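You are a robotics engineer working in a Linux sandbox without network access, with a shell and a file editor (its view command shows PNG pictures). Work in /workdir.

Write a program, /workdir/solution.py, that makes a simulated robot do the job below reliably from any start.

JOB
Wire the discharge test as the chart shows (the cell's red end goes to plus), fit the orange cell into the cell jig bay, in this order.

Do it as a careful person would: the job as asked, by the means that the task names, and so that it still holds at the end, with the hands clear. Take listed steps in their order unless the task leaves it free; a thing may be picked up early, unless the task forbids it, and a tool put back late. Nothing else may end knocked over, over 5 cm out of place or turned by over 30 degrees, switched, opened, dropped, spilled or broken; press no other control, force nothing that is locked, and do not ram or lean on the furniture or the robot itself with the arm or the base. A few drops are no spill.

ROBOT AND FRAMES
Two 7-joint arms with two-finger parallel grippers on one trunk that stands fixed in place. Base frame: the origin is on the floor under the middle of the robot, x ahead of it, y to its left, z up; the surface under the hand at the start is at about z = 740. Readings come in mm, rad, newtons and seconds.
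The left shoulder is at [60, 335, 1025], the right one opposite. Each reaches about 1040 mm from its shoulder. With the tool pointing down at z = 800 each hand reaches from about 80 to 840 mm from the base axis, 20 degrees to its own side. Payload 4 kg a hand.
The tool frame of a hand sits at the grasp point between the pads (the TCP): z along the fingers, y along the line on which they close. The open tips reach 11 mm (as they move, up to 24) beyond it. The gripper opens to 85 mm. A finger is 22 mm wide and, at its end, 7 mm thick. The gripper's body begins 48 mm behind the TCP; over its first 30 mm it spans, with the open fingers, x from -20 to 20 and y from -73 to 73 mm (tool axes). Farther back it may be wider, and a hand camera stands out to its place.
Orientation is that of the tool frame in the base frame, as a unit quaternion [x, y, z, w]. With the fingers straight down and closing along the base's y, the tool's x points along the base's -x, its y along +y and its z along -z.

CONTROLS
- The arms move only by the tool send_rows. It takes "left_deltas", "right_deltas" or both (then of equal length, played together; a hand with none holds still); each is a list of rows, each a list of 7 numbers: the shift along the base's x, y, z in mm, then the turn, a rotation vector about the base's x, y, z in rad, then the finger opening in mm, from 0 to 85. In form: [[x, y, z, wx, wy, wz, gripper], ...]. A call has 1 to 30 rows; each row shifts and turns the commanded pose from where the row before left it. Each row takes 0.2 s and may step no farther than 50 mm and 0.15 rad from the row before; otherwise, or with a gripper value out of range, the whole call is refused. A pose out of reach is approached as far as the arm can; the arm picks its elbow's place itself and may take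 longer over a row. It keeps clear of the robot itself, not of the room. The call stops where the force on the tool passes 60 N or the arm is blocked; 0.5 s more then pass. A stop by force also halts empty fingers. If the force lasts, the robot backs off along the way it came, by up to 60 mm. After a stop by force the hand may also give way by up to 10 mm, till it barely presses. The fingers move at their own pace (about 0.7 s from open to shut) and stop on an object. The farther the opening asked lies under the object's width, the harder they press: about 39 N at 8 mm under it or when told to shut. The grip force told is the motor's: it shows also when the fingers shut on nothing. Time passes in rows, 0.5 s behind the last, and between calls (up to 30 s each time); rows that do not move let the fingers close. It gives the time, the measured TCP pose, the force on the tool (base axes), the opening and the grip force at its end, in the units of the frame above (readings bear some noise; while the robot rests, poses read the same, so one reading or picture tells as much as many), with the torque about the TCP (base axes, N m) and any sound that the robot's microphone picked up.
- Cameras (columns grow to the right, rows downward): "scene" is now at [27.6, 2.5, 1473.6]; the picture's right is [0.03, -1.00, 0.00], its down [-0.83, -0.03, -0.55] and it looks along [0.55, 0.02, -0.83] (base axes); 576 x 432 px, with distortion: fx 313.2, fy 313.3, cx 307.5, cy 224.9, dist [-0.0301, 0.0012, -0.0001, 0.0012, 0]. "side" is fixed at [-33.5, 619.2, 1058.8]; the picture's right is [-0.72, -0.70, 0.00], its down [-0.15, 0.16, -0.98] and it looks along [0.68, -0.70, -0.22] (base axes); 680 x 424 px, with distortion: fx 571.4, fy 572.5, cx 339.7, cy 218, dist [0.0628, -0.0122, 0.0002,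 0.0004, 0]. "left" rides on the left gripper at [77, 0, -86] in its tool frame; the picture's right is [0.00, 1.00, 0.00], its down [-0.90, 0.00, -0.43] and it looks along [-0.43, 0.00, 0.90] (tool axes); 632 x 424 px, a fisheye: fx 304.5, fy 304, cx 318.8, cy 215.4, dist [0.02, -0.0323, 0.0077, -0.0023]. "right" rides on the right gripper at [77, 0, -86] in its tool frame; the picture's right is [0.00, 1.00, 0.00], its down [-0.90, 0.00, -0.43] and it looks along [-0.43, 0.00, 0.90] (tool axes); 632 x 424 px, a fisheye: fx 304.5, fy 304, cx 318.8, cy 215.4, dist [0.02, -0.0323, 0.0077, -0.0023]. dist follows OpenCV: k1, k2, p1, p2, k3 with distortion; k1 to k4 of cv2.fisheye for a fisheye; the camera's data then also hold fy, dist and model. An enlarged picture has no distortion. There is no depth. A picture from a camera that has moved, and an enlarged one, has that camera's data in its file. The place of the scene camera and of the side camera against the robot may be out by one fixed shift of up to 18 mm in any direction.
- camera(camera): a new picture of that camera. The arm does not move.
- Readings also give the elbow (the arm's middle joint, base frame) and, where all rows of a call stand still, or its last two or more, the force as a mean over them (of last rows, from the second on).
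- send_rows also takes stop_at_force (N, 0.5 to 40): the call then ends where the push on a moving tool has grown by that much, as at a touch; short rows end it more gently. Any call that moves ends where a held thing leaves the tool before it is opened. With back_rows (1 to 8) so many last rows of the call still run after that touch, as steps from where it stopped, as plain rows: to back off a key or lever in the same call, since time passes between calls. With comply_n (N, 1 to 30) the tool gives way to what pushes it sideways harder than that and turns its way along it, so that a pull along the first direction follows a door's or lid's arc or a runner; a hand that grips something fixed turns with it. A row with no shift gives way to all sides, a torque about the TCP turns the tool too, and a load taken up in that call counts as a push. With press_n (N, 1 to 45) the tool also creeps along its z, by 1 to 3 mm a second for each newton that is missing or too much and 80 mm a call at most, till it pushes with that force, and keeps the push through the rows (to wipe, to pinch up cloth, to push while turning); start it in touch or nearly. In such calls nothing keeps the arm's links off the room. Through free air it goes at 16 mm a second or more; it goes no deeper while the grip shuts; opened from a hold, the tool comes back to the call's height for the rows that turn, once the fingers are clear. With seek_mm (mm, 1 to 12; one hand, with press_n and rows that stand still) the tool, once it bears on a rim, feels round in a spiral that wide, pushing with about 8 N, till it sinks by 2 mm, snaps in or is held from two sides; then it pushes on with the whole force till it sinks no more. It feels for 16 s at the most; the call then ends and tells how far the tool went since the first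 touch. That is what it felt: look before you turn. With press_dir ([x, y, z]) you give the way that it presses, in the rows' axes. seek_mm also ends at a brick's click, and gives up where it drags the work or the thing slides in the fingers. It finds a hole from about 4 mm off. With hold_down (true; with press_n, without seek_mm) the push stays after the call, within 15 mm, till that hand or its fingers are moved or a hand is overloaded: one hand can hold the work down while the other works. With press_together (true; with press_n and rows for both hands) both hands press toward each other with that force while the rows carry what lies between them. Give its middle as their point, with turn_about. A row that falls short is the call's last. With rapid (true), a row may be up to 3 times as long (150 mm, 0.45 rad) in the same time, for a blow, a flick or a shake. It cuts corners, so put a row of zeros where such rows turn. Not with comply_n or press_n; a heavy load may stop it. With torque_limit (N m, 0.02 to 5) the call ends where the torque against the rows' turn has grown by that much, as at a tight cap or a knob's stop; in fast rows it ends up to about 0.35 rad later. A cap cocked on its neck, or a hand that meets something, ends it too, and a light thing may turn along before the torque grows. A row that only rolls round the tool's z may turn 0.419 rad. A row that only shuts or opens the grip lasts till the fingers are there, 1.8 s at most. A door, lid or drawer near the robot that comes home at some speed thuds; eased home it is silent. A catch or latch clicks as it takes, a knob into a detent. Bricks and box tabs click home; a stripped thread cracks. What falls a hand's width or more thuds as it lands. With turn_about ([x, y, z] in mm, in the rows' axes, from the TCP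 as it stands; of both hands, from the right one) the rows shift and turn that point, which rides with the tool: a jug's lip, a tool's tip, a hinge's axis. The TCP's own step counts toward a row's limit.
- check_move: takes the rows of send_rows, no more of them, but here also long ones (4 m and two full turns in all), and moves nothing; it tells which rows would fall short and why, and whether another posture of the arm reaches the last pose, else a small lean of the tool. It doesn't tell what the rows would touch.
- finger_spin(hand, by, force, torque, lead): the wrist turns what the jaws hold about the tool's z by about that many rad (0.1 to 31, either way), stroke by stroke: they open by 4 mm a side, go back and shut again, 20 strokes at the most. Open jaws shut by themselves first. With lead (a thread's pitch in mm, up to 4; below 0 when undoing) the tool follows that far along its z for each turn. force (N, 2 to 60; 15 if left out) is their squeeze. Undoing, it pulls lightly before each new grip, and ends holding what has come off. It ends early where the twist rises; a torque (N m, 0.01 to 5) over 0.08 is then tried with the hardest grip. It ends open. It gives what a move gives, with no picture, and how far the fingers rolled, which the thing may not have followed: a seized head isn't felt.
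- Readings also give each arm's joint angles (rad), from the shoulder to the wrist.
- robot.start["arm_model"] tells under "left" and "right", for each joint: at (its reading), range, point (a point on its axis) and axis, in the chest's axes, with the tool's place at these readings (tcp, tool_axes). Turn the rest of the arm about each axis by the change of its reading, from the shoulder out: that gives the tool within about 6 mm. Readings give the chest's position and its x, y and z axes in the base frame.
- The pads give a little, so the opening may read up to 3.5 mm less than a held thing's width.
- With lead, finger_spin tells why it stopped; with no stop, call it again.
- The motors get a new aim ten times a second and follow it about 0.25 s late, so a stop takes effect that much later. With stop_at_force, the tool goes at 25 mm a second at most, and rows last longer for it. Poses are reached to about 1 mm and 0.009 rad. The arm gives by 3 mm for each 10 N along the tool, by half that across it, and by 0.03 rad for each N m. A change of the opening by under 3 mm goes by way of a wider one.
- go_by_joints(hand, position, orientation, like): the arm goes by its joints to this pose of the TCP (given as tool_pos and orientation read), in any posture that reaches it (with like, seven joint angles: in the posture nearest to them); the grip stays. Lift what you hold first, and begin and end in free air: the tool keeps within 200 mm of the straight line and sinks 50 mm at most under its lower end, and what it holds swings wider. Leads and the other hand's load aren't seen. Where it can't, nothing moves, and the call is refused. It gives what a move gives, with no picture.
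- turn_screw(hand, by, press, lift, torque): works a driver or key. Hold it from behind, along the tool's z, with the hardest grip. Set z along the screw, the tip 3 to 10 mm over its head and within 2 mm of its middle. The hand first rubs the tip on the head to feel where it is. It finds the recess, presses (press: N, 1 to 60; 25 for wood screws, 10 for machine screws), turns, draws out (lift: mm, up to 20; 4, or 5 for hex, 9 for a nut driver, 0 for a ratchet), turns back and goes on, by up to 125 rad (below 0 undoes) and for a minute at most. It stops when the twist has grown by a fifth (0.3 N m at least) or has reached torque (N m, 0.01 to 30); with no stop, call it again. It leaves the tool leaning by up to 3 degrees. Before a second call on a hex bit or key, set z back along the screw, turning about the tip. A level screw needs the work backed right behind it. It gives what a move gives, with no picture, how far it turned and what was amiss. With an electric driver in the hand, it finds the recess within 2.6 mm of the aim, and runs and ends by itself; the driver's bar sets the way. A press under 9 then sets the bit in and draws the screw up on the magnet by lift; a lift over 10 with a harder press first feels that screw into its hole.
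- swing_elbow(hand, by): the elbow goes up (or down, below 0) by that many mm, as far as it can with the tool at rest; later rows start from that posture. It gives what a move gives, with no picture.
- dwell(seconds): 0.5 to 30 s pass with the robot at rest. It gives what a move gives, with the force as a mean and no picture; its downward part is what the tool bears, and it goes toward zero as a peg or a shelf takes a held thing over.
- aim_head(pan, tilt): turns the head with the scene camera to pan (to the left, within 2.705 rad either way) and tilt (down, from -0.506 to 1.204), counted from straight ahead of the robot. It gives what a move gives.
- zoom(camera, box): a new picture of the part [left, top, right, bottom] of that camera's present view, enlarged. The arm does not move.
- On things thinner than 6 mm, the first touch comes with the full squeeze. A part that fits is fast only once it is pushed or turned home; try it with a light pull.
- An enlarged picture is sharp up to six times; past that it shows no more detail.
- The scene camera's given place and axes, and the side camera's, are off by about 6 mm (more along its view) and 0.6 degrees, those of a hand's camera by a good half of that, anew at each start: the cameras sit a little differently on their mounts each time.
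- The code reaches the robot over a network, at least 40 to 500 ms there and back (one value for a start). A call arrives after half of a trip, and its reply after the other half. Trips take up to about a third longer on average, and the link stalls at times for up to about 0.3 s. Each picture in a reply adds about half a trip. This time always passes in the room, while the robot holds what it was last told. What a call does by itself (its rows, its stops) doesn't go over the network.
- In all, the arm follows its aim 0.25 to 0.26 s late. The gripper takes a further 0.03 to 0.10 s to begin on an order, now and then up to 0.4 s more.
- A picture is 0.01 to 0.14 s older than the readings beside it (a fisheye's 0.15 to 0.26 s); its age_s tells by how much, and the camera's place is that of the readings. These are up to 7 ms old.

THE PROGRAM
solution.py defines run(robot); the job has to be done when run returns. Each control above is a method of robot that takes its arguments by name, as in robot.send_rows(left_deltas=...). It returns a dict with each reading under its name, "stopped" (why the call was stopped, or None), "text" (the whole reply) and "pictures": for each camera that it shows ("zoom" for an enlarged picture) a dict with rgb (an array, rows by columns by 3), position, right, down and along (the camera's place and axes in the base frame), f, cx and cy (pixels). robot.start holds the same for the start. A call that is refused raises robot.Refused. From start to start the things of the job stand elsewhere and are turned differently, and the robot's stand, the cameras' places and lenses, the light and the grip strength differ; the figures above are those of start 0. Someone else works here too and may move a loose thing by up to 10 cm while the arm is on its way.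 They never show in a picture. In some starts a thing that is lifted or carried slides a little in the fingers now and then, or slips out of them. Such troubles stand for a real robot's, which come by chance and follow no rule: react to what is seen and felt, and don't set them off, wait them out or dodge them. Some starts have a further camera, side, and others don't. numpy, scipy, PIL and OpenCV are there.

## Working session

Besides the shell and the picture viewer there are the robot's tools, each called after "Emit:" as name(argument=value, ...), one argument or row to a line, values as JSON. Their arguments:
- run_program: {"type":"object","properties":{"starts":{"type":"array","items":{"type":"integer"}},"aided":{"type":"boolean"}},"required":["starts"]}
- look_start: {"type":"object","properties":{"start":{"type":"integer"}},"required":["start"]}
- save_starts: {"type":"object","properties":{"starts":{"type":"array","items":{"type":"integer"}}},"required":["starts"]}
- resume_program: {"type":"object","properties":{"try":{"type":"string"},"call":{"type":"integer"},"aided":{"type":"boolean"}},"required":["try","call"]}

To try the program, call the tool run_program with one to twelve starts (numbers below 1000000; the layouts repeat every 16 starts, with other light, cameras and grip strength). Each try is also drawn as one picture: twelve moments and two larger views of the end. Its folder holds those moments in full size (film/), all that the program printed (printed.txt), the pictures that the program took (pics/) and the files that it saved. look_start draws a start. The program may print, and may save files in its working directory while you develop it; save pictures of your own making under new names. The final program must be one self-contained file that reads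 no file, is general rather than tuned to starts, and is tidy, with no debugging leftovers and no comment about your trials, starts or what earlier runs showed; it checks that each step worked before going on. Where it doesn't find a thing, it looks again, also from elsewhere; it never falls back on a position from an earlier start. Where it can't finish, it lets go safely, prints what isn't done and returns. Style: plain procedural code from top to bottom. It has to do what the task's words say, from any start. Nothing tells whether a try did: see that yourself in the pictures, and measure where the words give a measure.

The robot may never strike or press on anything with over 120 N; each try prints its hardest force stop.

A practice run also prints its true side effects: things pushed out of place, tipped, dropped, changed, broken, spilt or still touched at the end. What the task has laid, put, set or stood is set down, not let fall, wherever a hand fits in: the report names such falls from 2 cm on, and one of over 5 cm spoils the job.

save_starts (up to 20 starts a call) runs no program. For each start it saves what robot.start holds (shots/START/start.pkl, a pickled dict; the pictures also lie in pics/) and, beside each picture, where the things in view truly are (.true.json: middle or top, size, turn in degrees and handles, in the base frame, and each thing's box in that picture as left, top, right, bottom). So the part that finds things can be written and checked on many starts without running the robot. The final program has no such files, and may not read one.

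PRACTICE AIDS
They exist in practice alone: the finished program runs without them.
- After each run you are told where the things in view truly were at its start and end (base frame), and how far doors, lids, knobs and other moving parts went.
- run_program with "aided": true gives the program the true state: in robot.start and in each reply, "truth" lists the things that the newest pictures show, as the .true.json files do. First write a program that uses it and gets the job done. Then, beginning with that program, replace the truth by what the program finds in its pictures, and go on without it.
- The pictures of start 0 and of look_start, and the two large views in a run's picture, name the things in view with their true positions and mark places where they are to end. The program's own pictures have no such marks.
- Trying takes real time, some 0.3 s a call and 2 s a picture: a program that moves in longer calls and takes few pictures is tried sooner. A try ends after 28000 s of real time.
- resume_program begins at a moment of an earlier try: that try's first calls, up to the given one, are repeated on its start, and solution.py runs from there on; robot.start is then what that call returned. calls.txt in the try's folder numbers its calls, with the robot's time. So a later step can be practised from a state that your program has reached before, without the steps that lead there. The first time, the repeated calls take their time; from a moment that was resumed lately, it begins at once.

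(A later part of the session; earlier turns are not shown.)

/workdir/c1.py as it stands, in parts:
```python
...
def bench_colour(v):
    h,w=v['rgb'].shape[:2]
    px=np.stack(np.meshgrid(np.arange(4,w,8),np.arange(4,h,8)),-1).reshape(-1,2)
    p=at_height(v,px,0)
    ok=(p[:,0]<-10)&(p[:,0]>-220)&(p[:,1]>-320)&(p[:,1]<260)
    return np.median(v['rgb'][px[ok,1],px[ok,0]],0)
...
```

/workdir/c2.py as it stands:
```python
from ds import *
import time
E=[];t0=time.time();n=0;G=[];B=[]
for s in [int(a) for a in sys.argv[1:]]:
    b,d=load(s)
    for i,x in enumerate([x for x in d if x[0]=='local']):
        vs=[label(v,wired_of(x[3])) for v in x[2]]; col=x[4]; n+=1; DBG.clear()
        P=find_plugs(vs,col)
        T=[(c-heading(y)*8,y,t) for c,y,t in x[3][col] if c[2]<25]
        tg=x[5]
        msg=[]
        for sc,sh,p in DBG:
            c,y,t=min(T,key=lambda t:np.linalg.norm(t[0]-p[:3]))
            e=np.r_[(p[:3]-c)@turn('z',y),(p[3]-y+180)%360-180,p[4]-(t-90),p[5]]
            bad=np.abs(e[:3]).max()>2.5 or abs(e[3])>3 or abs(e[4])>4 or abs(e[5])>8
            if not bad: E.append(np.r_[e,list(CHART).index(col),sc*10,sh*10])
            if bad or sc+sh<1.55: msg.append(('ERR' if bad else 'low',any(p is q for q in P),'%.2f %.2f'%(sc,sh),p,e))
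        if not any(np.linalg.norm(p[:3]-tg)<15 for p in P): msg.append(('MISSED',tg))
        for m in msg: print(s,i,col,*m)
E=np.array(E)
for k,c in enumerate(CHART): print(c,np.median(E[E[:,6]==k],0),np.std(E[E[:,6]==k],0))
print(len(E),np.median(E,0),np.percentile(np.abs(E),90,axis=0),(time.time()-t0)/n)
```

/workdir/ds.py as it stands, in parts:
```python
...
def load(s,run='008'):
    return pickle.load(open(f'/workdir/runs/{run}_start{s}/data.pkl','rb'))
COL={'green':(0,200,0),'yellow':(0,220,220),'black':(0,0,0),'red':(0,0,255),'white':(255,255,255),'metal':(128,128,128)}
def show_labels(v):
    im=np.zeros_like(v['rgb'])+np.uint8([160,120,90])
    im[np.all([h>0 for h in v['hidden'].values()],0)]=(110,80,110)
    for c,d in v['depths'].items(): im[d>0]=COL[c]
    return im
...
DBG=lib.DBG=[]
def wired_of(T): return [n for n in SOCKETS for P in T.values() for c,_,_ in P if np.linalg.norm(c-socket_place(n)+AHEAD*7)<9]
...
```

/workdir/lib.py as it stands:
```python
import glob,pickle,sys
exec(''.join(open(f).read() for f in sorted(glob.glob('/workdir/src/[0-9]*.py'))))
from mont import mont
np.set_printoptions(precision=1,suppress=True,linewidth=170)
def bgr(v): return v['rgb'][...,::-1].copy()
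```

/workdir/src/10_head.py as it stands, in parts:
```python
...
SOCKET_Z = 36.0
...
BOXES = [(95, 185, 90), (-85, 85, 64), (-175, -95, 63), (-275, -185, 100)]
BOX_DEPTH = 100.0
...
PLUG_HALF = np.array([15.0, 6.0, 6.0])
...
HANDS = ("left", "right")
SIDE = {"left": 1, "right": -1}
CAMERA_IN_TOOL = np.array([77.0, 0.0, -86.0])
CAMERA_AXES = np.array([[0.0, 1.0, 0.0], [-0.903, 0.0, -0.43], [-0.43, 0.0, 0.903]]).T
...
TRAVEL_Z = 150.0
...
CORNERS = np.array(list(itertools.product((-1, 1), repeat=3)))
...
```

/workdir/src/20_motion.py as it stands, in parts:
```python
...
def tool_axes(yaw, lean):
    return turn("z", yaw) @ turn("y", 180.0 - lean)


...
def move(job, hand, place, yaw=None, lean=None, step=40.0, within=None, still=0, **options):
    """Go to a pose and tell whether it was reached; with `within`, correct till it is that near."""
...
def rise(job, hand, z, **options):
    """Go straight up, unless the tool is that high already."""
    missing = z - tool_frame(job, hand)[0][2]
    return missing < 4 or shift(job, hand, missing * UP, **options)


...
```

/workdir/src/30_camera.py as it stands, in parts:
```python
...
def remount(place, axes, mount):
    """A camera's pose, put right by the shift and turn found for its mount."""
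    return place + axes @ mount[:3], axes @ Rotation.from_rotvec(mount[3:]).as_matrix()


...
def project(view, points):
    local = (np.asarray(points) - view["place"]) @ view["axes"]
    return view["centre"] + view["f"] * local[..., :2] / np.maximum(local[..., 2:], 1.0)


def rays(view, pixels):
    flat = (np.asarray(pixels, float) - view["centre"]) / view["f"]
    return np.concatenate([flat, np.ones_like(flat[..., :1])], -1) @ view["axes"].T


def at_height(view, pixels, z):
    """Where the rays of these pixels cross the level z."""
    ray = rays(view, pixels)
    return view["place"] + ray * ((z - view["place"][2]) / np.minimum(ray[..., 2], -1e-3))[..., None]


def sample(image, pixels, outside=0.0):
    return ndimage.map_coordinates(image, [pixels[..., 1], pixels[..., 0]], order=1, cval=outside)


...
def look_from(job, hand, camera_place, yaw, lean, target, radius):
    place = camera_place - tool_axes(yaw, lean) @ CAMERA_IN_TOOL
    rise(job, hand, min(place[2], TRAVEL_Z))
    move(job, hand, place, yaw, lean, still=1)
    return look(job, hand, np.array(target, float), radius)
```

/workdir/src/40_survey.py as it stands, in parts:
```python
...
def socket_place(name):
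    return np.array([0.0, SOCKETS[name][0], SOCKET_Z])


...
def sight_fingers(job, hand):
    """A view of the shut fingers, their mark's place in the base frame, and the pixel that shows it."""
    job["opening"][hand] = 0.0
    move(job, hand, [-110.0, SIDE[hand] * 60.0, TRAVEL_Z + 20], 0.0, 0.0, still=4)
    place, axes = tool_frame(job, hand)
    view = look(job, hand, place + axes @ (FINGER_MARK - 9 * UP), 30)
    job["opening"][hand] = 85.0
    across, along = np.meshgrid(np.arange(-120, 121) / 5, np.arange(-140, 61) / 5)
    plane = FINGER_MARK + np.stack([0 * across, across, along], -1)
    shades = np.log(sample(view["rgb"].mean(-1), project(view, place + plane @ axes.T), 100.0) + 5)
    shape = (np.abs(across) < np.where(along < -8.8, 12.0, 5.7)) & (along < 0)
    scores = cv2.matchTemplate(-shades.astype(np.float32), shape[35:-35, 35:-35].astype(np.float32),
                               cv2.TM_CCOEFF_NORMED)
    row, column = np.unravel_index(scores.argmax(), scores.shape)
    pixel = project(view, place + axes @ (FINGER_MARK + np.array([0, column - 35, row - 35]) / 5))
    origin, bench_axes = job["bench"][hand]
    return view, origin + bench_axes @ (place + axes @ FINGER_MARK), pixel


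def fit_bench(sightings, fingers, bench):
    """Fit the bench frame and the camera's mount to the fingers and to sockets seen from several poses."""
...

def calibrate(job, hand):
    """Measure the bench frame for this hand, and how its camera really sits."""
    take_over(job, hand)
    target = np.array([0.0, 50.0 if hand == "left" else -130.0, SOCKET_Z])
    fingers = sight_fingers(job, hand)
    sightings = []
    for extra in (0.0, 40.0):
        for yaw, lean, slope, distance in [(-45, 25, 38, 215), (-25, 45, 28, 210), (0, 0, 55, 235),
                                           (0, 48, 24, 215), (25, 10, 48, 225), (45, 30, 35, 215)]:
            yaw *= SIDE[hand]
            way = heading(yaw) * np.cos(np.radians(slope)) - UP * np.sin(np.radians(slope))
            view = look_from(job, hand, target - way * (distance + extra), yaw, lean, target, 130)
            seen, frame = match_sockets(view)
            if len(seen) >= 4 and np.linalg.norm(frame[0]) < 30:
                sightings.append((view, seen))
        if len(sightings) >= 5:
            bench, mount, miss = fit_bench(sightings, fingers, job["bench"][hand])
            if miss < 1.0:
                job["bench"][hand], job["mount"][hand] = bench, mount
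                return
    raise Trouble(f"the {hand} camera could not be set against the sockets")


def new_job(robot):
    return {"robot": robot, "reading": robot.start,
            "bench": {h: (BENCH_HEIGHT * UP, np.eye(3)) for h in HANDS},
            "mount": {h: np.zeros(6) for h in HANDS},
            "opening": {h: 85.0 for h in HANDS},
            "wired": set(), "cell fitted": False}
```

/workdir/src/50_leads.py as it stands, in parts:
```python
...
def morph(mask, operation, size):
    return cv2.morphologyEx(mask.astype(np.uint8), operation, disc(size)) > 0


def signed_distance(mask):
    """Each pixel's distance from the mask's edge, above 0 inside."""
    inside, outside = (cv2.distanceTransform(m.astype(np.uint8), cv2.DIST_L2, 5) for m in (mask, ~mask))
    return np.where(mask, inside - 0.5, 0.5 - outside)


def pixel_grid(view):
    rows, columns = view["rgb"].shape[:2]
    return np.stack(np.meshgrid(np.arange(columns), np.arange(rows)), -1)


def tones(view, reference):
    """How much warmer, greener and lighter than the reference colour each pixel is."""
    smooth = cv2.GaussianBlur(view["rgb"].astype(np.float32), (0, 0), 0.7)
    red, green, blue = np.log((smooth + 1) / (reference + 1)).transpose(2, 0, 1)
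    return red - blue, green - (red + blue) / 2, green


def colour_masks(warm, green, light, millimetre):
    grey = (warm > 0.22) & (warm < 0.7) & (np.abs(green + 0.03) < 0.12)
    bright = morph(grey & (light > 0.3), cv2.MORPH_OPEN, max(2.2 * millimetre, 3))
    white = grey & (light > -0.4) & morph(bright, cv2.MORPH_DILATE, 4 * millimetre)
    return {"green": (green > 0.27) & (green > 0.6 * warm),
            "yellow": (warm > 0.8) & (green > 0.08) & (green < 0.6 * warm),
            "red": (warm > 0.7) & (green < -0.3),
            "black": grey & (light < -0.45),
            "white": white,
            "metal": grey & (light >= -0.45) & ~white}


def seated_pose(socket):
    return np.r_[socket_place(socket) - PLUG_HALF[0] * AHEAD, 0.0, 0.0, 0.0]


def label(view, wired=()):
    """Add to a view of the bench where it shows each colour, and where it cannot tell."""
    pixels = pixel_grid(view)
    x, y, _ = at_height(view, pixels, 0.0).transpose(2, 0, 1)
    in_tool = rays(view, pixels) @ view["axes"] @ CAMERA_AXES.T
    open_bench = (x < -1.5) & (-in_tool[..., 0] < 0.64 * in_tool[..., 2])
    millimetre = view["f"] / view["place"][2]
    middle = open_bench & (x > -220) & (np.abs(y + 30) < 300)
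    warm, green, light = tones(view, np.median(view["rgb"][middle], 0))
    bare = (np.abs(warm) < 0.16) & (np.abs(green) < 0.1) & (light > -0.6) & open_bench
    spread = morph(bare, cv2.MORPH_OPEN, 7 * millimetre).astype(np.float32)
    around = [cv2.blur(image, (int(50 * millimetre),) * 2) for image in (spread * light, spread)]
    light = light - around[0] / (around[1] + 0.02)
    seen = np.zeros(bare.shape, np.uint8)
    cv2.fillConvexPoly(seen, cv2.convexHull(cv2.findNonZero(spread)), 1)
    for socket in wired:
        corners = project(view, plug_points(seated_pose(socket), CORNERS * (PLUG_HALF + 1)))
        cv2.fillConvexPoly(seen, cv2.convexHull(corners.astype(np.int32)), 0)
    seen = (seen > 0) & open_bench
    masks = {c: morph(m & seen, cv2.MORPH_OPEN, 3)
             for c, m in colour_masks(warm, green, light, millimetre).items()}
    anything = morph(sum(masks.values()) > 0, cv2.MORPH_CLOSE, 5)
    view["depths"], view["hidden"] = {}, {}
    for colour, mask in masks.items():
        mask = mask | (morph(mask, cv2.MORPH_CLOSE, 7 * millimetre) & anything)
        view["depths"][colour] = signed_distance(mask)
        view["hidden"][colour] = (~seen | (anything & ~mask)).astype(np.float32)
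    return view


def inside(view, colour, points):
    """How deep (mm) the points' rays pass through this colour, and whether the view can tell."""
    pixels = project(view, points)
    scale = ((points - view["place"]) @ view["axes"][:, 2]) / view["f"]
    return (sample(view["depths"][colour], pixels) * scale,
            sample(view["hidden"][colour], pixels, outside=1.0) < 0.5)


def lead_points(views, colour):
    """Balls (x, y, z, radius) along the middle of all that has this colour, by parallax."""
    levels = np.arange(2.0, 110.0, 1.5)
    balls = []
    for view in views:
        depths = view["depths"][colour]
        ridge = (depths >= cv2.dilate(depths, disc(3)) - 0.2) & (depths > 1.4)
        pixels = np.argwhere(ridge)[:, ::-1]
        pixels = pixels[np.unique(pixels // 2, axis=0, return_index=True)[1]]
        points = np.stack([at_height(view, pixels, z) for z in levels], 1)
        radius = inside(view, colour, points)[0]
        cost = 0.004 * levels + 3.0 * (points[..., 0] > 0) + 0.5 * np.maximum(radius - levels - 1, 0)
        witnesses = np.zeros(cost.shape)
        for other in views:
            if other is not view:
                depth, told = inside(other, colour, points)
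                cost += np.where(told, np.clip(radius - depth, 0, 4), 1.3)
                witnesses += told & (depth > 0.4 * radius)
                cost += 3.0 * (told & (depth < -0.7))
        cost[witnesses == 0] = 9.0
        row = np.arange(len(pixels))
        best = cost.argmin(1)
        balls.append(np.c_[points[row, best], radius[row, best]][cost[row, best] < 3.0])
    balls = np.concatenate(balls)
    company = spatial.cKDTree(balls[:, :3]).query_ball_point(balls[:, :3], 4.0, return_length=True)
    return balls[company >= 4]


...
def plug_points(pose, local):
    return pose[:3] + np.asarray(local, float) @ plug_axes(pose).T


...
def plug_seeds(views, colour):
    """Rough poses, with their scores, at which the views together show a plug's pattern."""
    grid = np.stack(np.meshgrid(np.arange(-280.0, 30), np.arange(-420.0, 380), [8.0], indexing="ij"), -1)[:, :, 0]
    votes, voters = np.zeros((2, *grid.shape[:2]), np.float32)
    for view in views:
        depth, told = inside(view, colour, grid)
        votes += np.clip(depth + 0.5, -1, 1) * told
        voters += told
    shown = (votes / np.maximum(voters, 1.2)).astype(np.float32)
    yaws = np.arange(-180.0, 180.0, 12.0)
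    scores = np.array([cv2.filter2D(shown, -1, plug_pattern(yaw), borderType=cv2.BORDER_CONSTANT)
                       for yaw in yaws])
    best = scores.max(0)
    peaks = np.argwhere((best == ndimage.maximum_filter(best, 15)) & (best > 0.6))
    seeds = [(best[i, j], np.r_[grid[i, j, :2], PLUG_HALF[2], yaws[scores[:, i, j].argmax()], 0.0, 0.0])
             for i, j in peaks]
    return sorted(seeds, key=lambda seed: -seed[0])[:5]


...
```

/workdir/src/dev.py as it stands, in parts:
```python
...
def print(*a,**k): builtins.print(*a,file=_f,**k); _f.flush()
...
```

View /workdir/v/a.png

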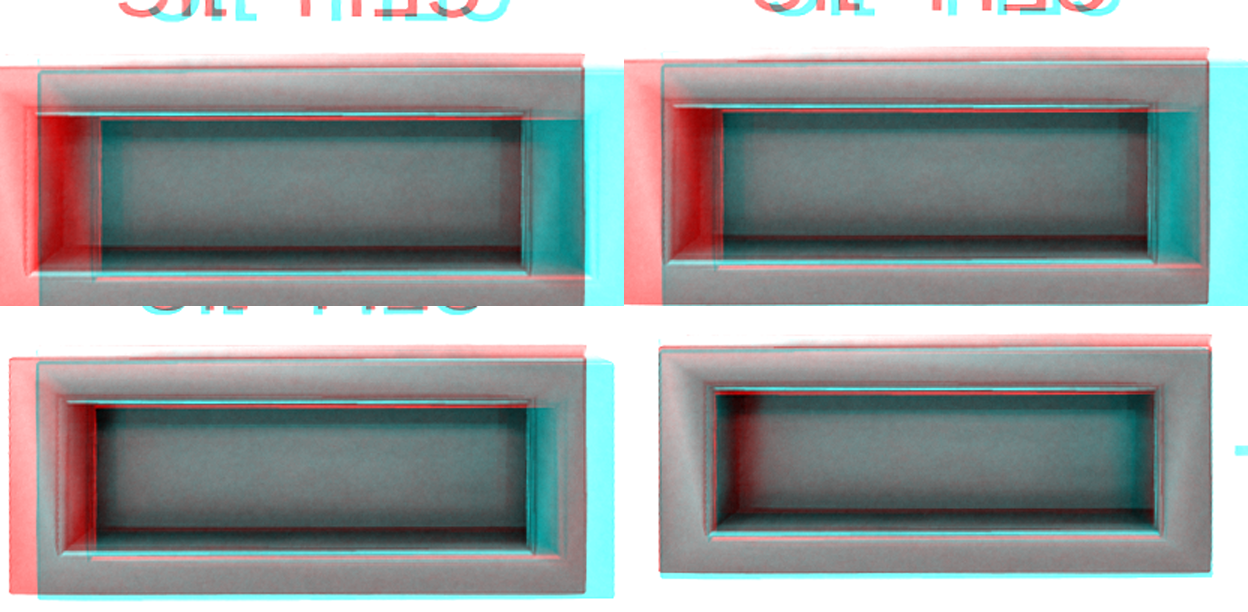

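```bash
cd /workdir; cat > c6.py <<'E'
from ds import *
np.set_printoptions(precision=1)
for s,k in ((12,1),(9,0),(9,1),(3,1)):
    D,d=load(s,'009')
    sg,f,b=D[k]
    (o,A),m,miss=fit_bench(sg,f,b)
    print(s,k,miss)
    for view,seen in sg:
        place,ax=remount(*view['given'],m)
        px=project({**view,'place':place,'axes':ax},o+np.array([socket_place(n) for n in seen])@A.T)
        r=px-np.array(list(seen.values()))
        print('  f %.0f'%view['f'],r[:,0],r[:,1])
E
python3 c6.py; grep -n "" runs/009_start12/calls.txt | sed -n 28,50p | cut -c1-150; ls runs/009_start12/pics | head -40; cat runs/009_start12/pics/$(ls runs/009_start12/pics | grep json | tail -3 | head -1) | head -c 700
```

```text
12 1 0.8215892063042816
  f 516 [0.4 0.4 0.6 0.5 0.5 0.6] [ 0.  -0.2 -0.3 -0.5 -0.6 -0.8]
  f 469 [-2.1 -2.3 -1.5 -1.1 -0.7 -0.3  0.1  0.5] [ 0.4  0.3  0.3  0.2 -0.  -0.1 -0.3 -0.3]
  f 517 [ 0.2  0.1 -0.1 -0.3 -0.4 -0.4] [0.1 0.2 0.3 0.3 0.3 0.5]
  f 479 [-0.2 -0.4 -0.6 -0.8 -0.7 -0.6] [-0.5 -0.7 -0.9 -1.1 -1.3 -1.5]
  f 513 [ 0.4  0.2 -0.  -0.1  0. ] [ 0.  -0.  -0.1 -0.1 -0.1]
  f 521 [1.  0.7 0.5 0.1 0.2 0.4] [1.  0.9 0.9 0.8 0.8 1. ]
9 0 0.5338607065033557
  f 520 [0.4 0.2 0.  0.3 0.4 0.3] [0.3 0.1 0.1 0.3 0.2 0.2]
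  f 474 [ 0.1 -0.2 -0.2 -0.2 -0.6 -0.3 -0.4] [ 0.4  0.2  0.2  0.1 -0.1 -0.2 -0.6]
  f 515 [ 0.  -0.  -0.3  0.1  0.3] [-0.2 -0.3 -0.3 -0.2 -0.1]
  f 476 [ 0.1 -0.2 -0.5 -0.3 -0.6 -0.3] [-0.  -0.  -0.  -0.1 -0.2 -0.2]
  f 511 [-0.4 -0.4 -0.5 -0.2 -0.4] [-0.8 -0.6 -0.4 -0.4 -0.3]
  f 523 [2.4 2.  1.3 1.5 1.3 1.2] [-0.1  0.3  0.7  0.6  0.5  0.4]
9 1 0.5433393694238475
  f 515 [0.1 0.2 0.2 0.2 0.4 0.4] [-1.  -0.9 -0.5 -0.5 -0.5 -0.6]
  f 463 [-0.2 -0.5 -0.5 -0.5 -0.4 -0.3 -0.2  0.2] [ 0.2  0.   0.2  0.1 -0.  -0.  -0.1 -0.2]
  f 515 [ 0.1  0.1 -0.  -0.1 -0.3 -0.2] [1.6 1.7 1.8 1.9 2.  2.1]
  f 480 [ 0.4  0.1 -0.1 -0.2 -0.2 -0. ] [0.6 0.5 0.5 0.4 0.3 0.2]
  f 508 [-0.2 -0.1 -0.2  0.   0.1] [-0.6 -0.6 -0.6 -0.6 -0.5]
  f 520 [ 0.2  0.2  0.1 -0.   0.1  0.5] [-0.4 -0.3 -0.2 -0.2  0.1  0.3]
3 1 0.47650931868698776
  f 511 [-0.1  0.3  0.6  0.4  0.5  0.5] [-0.  -0.2 -0.3 -0.  -0.2 -0.1]
  f 460 [-0.4 -0.1  0.1 -0.   0.1  0.  -0. ] [0.4 0.2 0.3 0.3 0.2 0.2 0.1]
  f 511 [-0.4 -0.3 -0.2 -0.3 -0.2 -0.4] [-0.1 -0.1 -0.1 -0.1  0.   0.1]
  f 478 [-0.   0.  -0.  -0.2 -0.4 -0.5] [-0.1 -0.2 -0.3 -0.4 -0.6 -0.8]
  f 506 [0.2 0.4 0.4 0.6 0.6] [-0.2 -0.1 -0.   0.1  0.1]
  f 516 [ 0.2  0.1  0.1  0.1  0.2 -4.8] [ 0.6  0.5  0.7  0.7  0.7 -1.1]
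28:28 37.6 s zoom
29:29 40.1 s send_rows
30:30 40.3 s zoom
31:31 41.2 s send_rows
32:32 43.4 s send_rows
33:33 43.6 s zoom
34:34 44.5 s send_rows
35:35 46.9 s send_rows
36:36 47.0 s zoom
37:37 49.6 s send_rows
38:38 49.7 s zoom
39:39 50.7 s send_rows
40:40 52.9 s send_rows
41:41 53.0 s zoom
42:42 55.0 s send_rows
43:43 55.1 s zoom
44:44 55.4 s camera
45:45 55.6 s camera
46:46 58.1 s send_rows
47:47 59.3 s send_rows
48:48 60.1 s send_rows
49:49 61.0 s send_rows
50:50 61.8 s send_rows
000_left.json
000_left.png
000_right.json
000_right.png
000_scene.json
000_scene.png
000_side.json
000_side.png
006_zoom.json
006_zoom.png
009_zoom.json
009_zoom.png
011_zoom.json
011_zoom.png
016_zoom.json
016_zoom.png
019_zoom.json
019_zoom.png
022_zoom.json
022_zoom.png
025_zoom.json
025_zoom.png
028_zoom.json
028_zoom.png
029_scene.json
029_scene.png
034_zoom.json
034_zoom.png
036_zoom.json
036_zoom.png
040_zoom.json
040_zoom.png
043_zoom.json
043_zoom.png
046_zoom.json
046_zoom.png
049_zoom.json
049_zoom.png
052_zoom.json
052_zoom.png
{"position": [15.7, -4.1, 1463.0], "right": [-0.0562, -0.9984, 0.0], "down": [-0.8999, 0.0507, -0.4331], "along": [0.4324, -0.0243, -0.9014], "f": 318.5, "cx": 307.5, "cy": 224.9, "fy": 318.6, "dist": [-0.0301, 0.0012, -0.0001, 0.0012, 0], "model": "radial", "age_s": 0.024}
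```

```bash
cd /workdir; python3 - <<'E'
def sub(f,a,b,n=1):
    s=open(f).read(); assert s.count(a)>=1,(f,a); open(f,'w').write(s.replace(a,b,n))
sub('src/30_camera.py','move(job, hand, place, yaw, lean, still=1)','move(job, hand, place, yaw, lean, still=3)')
sub('src/30_camera.py','''    place = camera_place - tool_axes(yaw, lean) @ CAMERA_IN_TOOL
    rise(job, hand, min(place[2], TRAVEL_Z))
''','''    place = camera_place - tool_axes(yaw, lean) @ CAMERA_IN_TOOL
    rise(job, hand, min(place[2], TRAVEL_Z))
    job["opening"][hand] = 85.0
''')
sub('src/40_survey.py','''    job["opening"][hand] = 85.0
    across''','''    across''')
sub('src/40_survey.py','if miss < 1.0:','if miss < 1.5:')
sub('src/40_survey.py','''                job["bench"][hand], job["mount"][hand] = bench, mount
                return
''','''                job["bench"][hand], job["mount"][hand] = bench, mount
                job["tone"][hand] = bench_colour(job, hand)
                return
''')
sub('src/40_survey.py','''def calibrate(job, hand):''','''def bench_colour(job, hand):
    y = WORK_Y[hand]
    view = look_from(job, hand, [-110.0, y, 310.0], 0.0, 0.0, [-125, y, 0], 200)
    spots = np.array(list(itertools.product(range(-220, -20, 5), range(y - 150, y + 150, 5), [0])))
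    return np.array([np.nanmedian(sample(plane.astype(float), project(view, spots), np.nan))
                     for plane in view["rgb"].transpose(2, 0, 1)])


def calibrate(job, hand):''')
sub('src/40_survey.py','target = np.array([0.0, 50.0 if hand == "left" else -130.0, SOCKET_Z])','target = np.array([0.0, WORK_Y[hand], SOCKET_Z])')
sub('src/40_survey.py','''            "opening": {h: 85.0 for h in HANDS},
''','''            "opening": {h: 85.0 for h in HANDS},
            "tone": {},
''')
sub('src/10_head.py','''CAMERA_IN_TOOL =''','''WORK_Y = {"left": 50, "right": -130}
CAMERA_IN_TOOL =''')
s=open('src/50_leads.py').read()
a=s.index('def label('); b=s.index('def inside(')
s=s[:a]+'''def hull_mask(shape, pixels):
    mask = np.zeros(shape, np.uint8)
    cv2.fillConvexPoly(mask, cv2.convexHull(np.round(pixels).astype(np.int32)), 1)
    return mask > 0


def stock_mask(warm, green, light, millimetre):
    """The pink foam and the pink tray, with all that stands on them."""
    pink = (warm > 0.4) & (warm < 1.0) & (green < -0.17) & (green > -0.4) & (light > -0.5)
    patches, count = ndimage.label(morph(pink, cv2.MORPH_OPEN, max(2.5 * millimetre, 3)))
    stock = np.zeros(pink.shape, bool)
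    for patch in np.flatnonzero(np.bincount(patches.ravel())[1:] > 250 * millimetre ** 2):
        stock |= hull_mask(pink.shape, np.argwhere(patches == patch + 1)[:, ::-1])
    return morph(stock, cv2.MORPH_DILATE, 3 * millimetre)


def label(view, tone, wired=()):
    """Add to a view of the bench where it shows each colour, and where it cannot tell."""
    pixels = pixel_grid(view)
    shape = pixels.shape[:2]
    in_tool = rays(view, pixels) @ view["axes"] @ CAMERA_AXES.T
    block = [(x, y, z) for *sides, top in BOXES for x in (-0.5, BOX_DEPTH) for y in sides for z in (0, top)]
    open_bench = (~hull_mask(shape, project(view, block)) & (at_height(view, pixels, 0.0)[..., 0] < BOX_DEPTH)
                  & (-in_tool[..., 0] < 0.64 * in_tool[..., 2]))
    millimetre = view["f"] / view["place"][2]
    warm, green, light = tones(view, tone)
    bare = (np.abs(warm) < 0.16) & (np.abs(green) < 0.1) & (light > -0.7) & open_bench
    spread = morph(bare, cv2.MORPH_OPEN, 7 * millimetre).astype(np.float32)
    around = [cv2.blur(image, (int(50 * millimetre),) * 2) for image in (spread * light, spread)]
    light = light - around[0] / (around[1] + 0.02)
    stock = stock_mask(warm, green, light, millimetre) & open_bench
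    seen = open_bench & ~stock & (hull_mask(shape, cv2.findNonZero(spread)) if spread.any() else False)
    for socket in wired:
        seen &= ~hull_mask(shape, project(view, plug_points(seated_pose(socket), CORNERS * (PLUG_HALF + 1))))
    masks = {c: morph(m & seen, cv2.MORPH_OPEN, 3)
             for c, m in colour_masks(warm, green, light, millimetre).items()}
    anything = morph(sum(masks.values()) > 0, cv2.MORPH_CLOSE, 5)
    view["depths"] = {"stock": signed_distance(stock)}
    view["hidden"] = {"stock": (~open_bench).astype(np.float32)}
    for colour, mask in masks.items():
        mask = mask | (morph(mask, cv2.MORPH_CLOSE, 7 * millimetre) & anything)
        view["depths"][colour] = signed_distance(mask)
        view["hidden"][colour] = (~seen | (anything & ~mask)).astype(np.float32)
    return view


def look_down(job, hand, camera_place, target, radius, wired=()):
    view = look_from(job, hand, np.array(camera_place, float), 0.0, 0.0, target, radius)
    return label(view, job["tone"][hand], wired)


'''+s[b:]
s=s.replace('"yellow": (warm > 0.8) & (green > 0.08) & (green < 0.6 * warm)','"yellow": (warm > 0.8) & (green > 0.15 * warm) & (green < 0.6 * warm)')
s=s.replace('''        cost = 0.004 * levels + 3.0 * (points[..., 0] > 0) + 0.5 * np.maximum(radius - levels - 1, 0)
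''','''        cost = 0.004 * levels + 0.5 * np.maximum(radius - levels - 1, 0)
''')
s=s.replace('''        cost[witnesses == 0] = 9.0
''','''        cost[witnesses <= (levels > 45)] = 9.0
''')
s=s.replace('''    levels = np.arange(2.0, 110.0, 1.5)
''','''    levels = np.arange(2.0, 15.0 if colour == "metal" else 90.0, 1.5)
''')
s=s.replace('return balls[company >= 4]','return balls[(company >= 4) & (balls[:, 3] > 1.1)]')
s=s.replace('np.arange(-280.0, 30)','np.arange(-280.0, 90)')
open('src/50_leads.py','w').write(s)
sub('ds.py','def show_labels(v):','''def tone_of(d,h):
    v=[x for x in d if x[0]=='over' and x[1]==h][0][2]; y=WORK_Y[h]
    spots = np.array(list(itertools.product(range(-220, -20, 5), range(y - 150, y + 150, 5), [0])))
    return np.array([np.nanmedian(sample(p.astype(float), project(v, spots), np.nan)) for p in v["rgb"].transpose(2, 0, 1)])
def show_labels(v):''')
sub('ds.py',"'metal':(128,128,128)}","'metal':(128,128,128),'stock':(200,150,255)}")
sub('c2.py','label(v,wired_of(x[3]))','label(v,tone_of(d,x[1]),wired_of(x[3]))')
sub('c2.py','from ds import *','''from ds import *
_fp=lib.fit_plug
def fp(v,c,p):
    r=_fp(v,c,p); DBG.append((1,r[1],r[0])); return r
lib.fit_plug=fp''')
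E
(python3 c2.py 1 2 3 4 5 > /tmp/a.txt &  python3 c2.py 6 7 9 10 12 > /tmp/b.txt; wait); cut -c1-200 /tmp/a.txt /tmp/b.txt | grep -v 'False'
```

```text
4 9 white ERR True 1.00 0.86 [ -30.1 -238.2    2.3  -15.1   -7.5    3.2] [-0.9  0.8 -3.5  3.9 -7.5  3.2]
green [ 0.6  0.  -0.1 -0.2  1.2 -1.4  0.  10.   9.6] [0.5 0.7 0.5 0.8 0.7 2.4 0.  0.  0.2]
yellow [ 0.7  0.1 -0.3  0.3  1.4  0.2  1.  10.   9.6] [0.5 0.8 0.6 0.6 0.4 3.1 0.  0.  0.1]
black [ 0.6  0.2 -0.4 -0.4  0.3 -1.1  2.  10.   9.6] [0.6 0.4 0.5 0.6 0.6 2.6 0.  0.  0.1]
red [ 0.3  0.2 -1.3  0.1  1.5  0.6  3.  10.   9.6] [0.6 0.6 0.8 0.6 0.8 2.7 0.  0.  0.2]
white [ 0.4  0.1 -0.4 -0.2  0.8  0.7  4.  10.   9.5] [0.5 0.4 0.7 0.6 0.9 2.2 0.  0.  0.2]
75 [ 0.5  0.2 -0.4 -0.   1.1 -0.2  2.  10.   9.6] [ 1.2  1.1  1.4  1.   1.9  4.3  4.  10.   9.8] 2.6277950191497803
7 3 yellow ERR True 1.00 0.93 [-53.2  97.9   4.8  28.    1.2  -3.8] [-0.4 -2.6 -0.6  1.1  1.2 -3.8]
green [ 0.6 -0.5 -0.3  0.3  1.2 -1.6  0.  10.   9.6] [0.6 1.1 0.7 0.7 0.5 2.4 0.  0.  0.4]
yellow [-0.  -0.8 -0.4  0.6  1.3  1.5  1.  10.   9.6] [0.6 1.1 0.4 0.8 1.  3.8 0.  0.  0.3]
black [ 0.2  0.4 -0.3 -0.2  0.8 -1.3  2.  10.   9.6] [0.6 0.5 0.4 0.5 0.8 3.2 0.  0.  0.3]
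red [-0.1  0.2 -0.5  0.2  1.6  0.3  3.  10.   9.6] [0.6 0.5 0.4 0.6 0.5 2.7 0.  0.  0.1]
white [ 0.   0.2 -0.2  0.2  0.3  0.5  4.  10.   9.5] [0.6 0.3 0.6 1.  0.9 3.3 0.  0.  0.3]
73 [ 0.   0.  -0.4  0.2  1.1 -0.   2.  10.   9.6] [ 1.1  1.5  1.   1.2  1.9  5.   4.  10.   9.8] 2.5944507217407224
```

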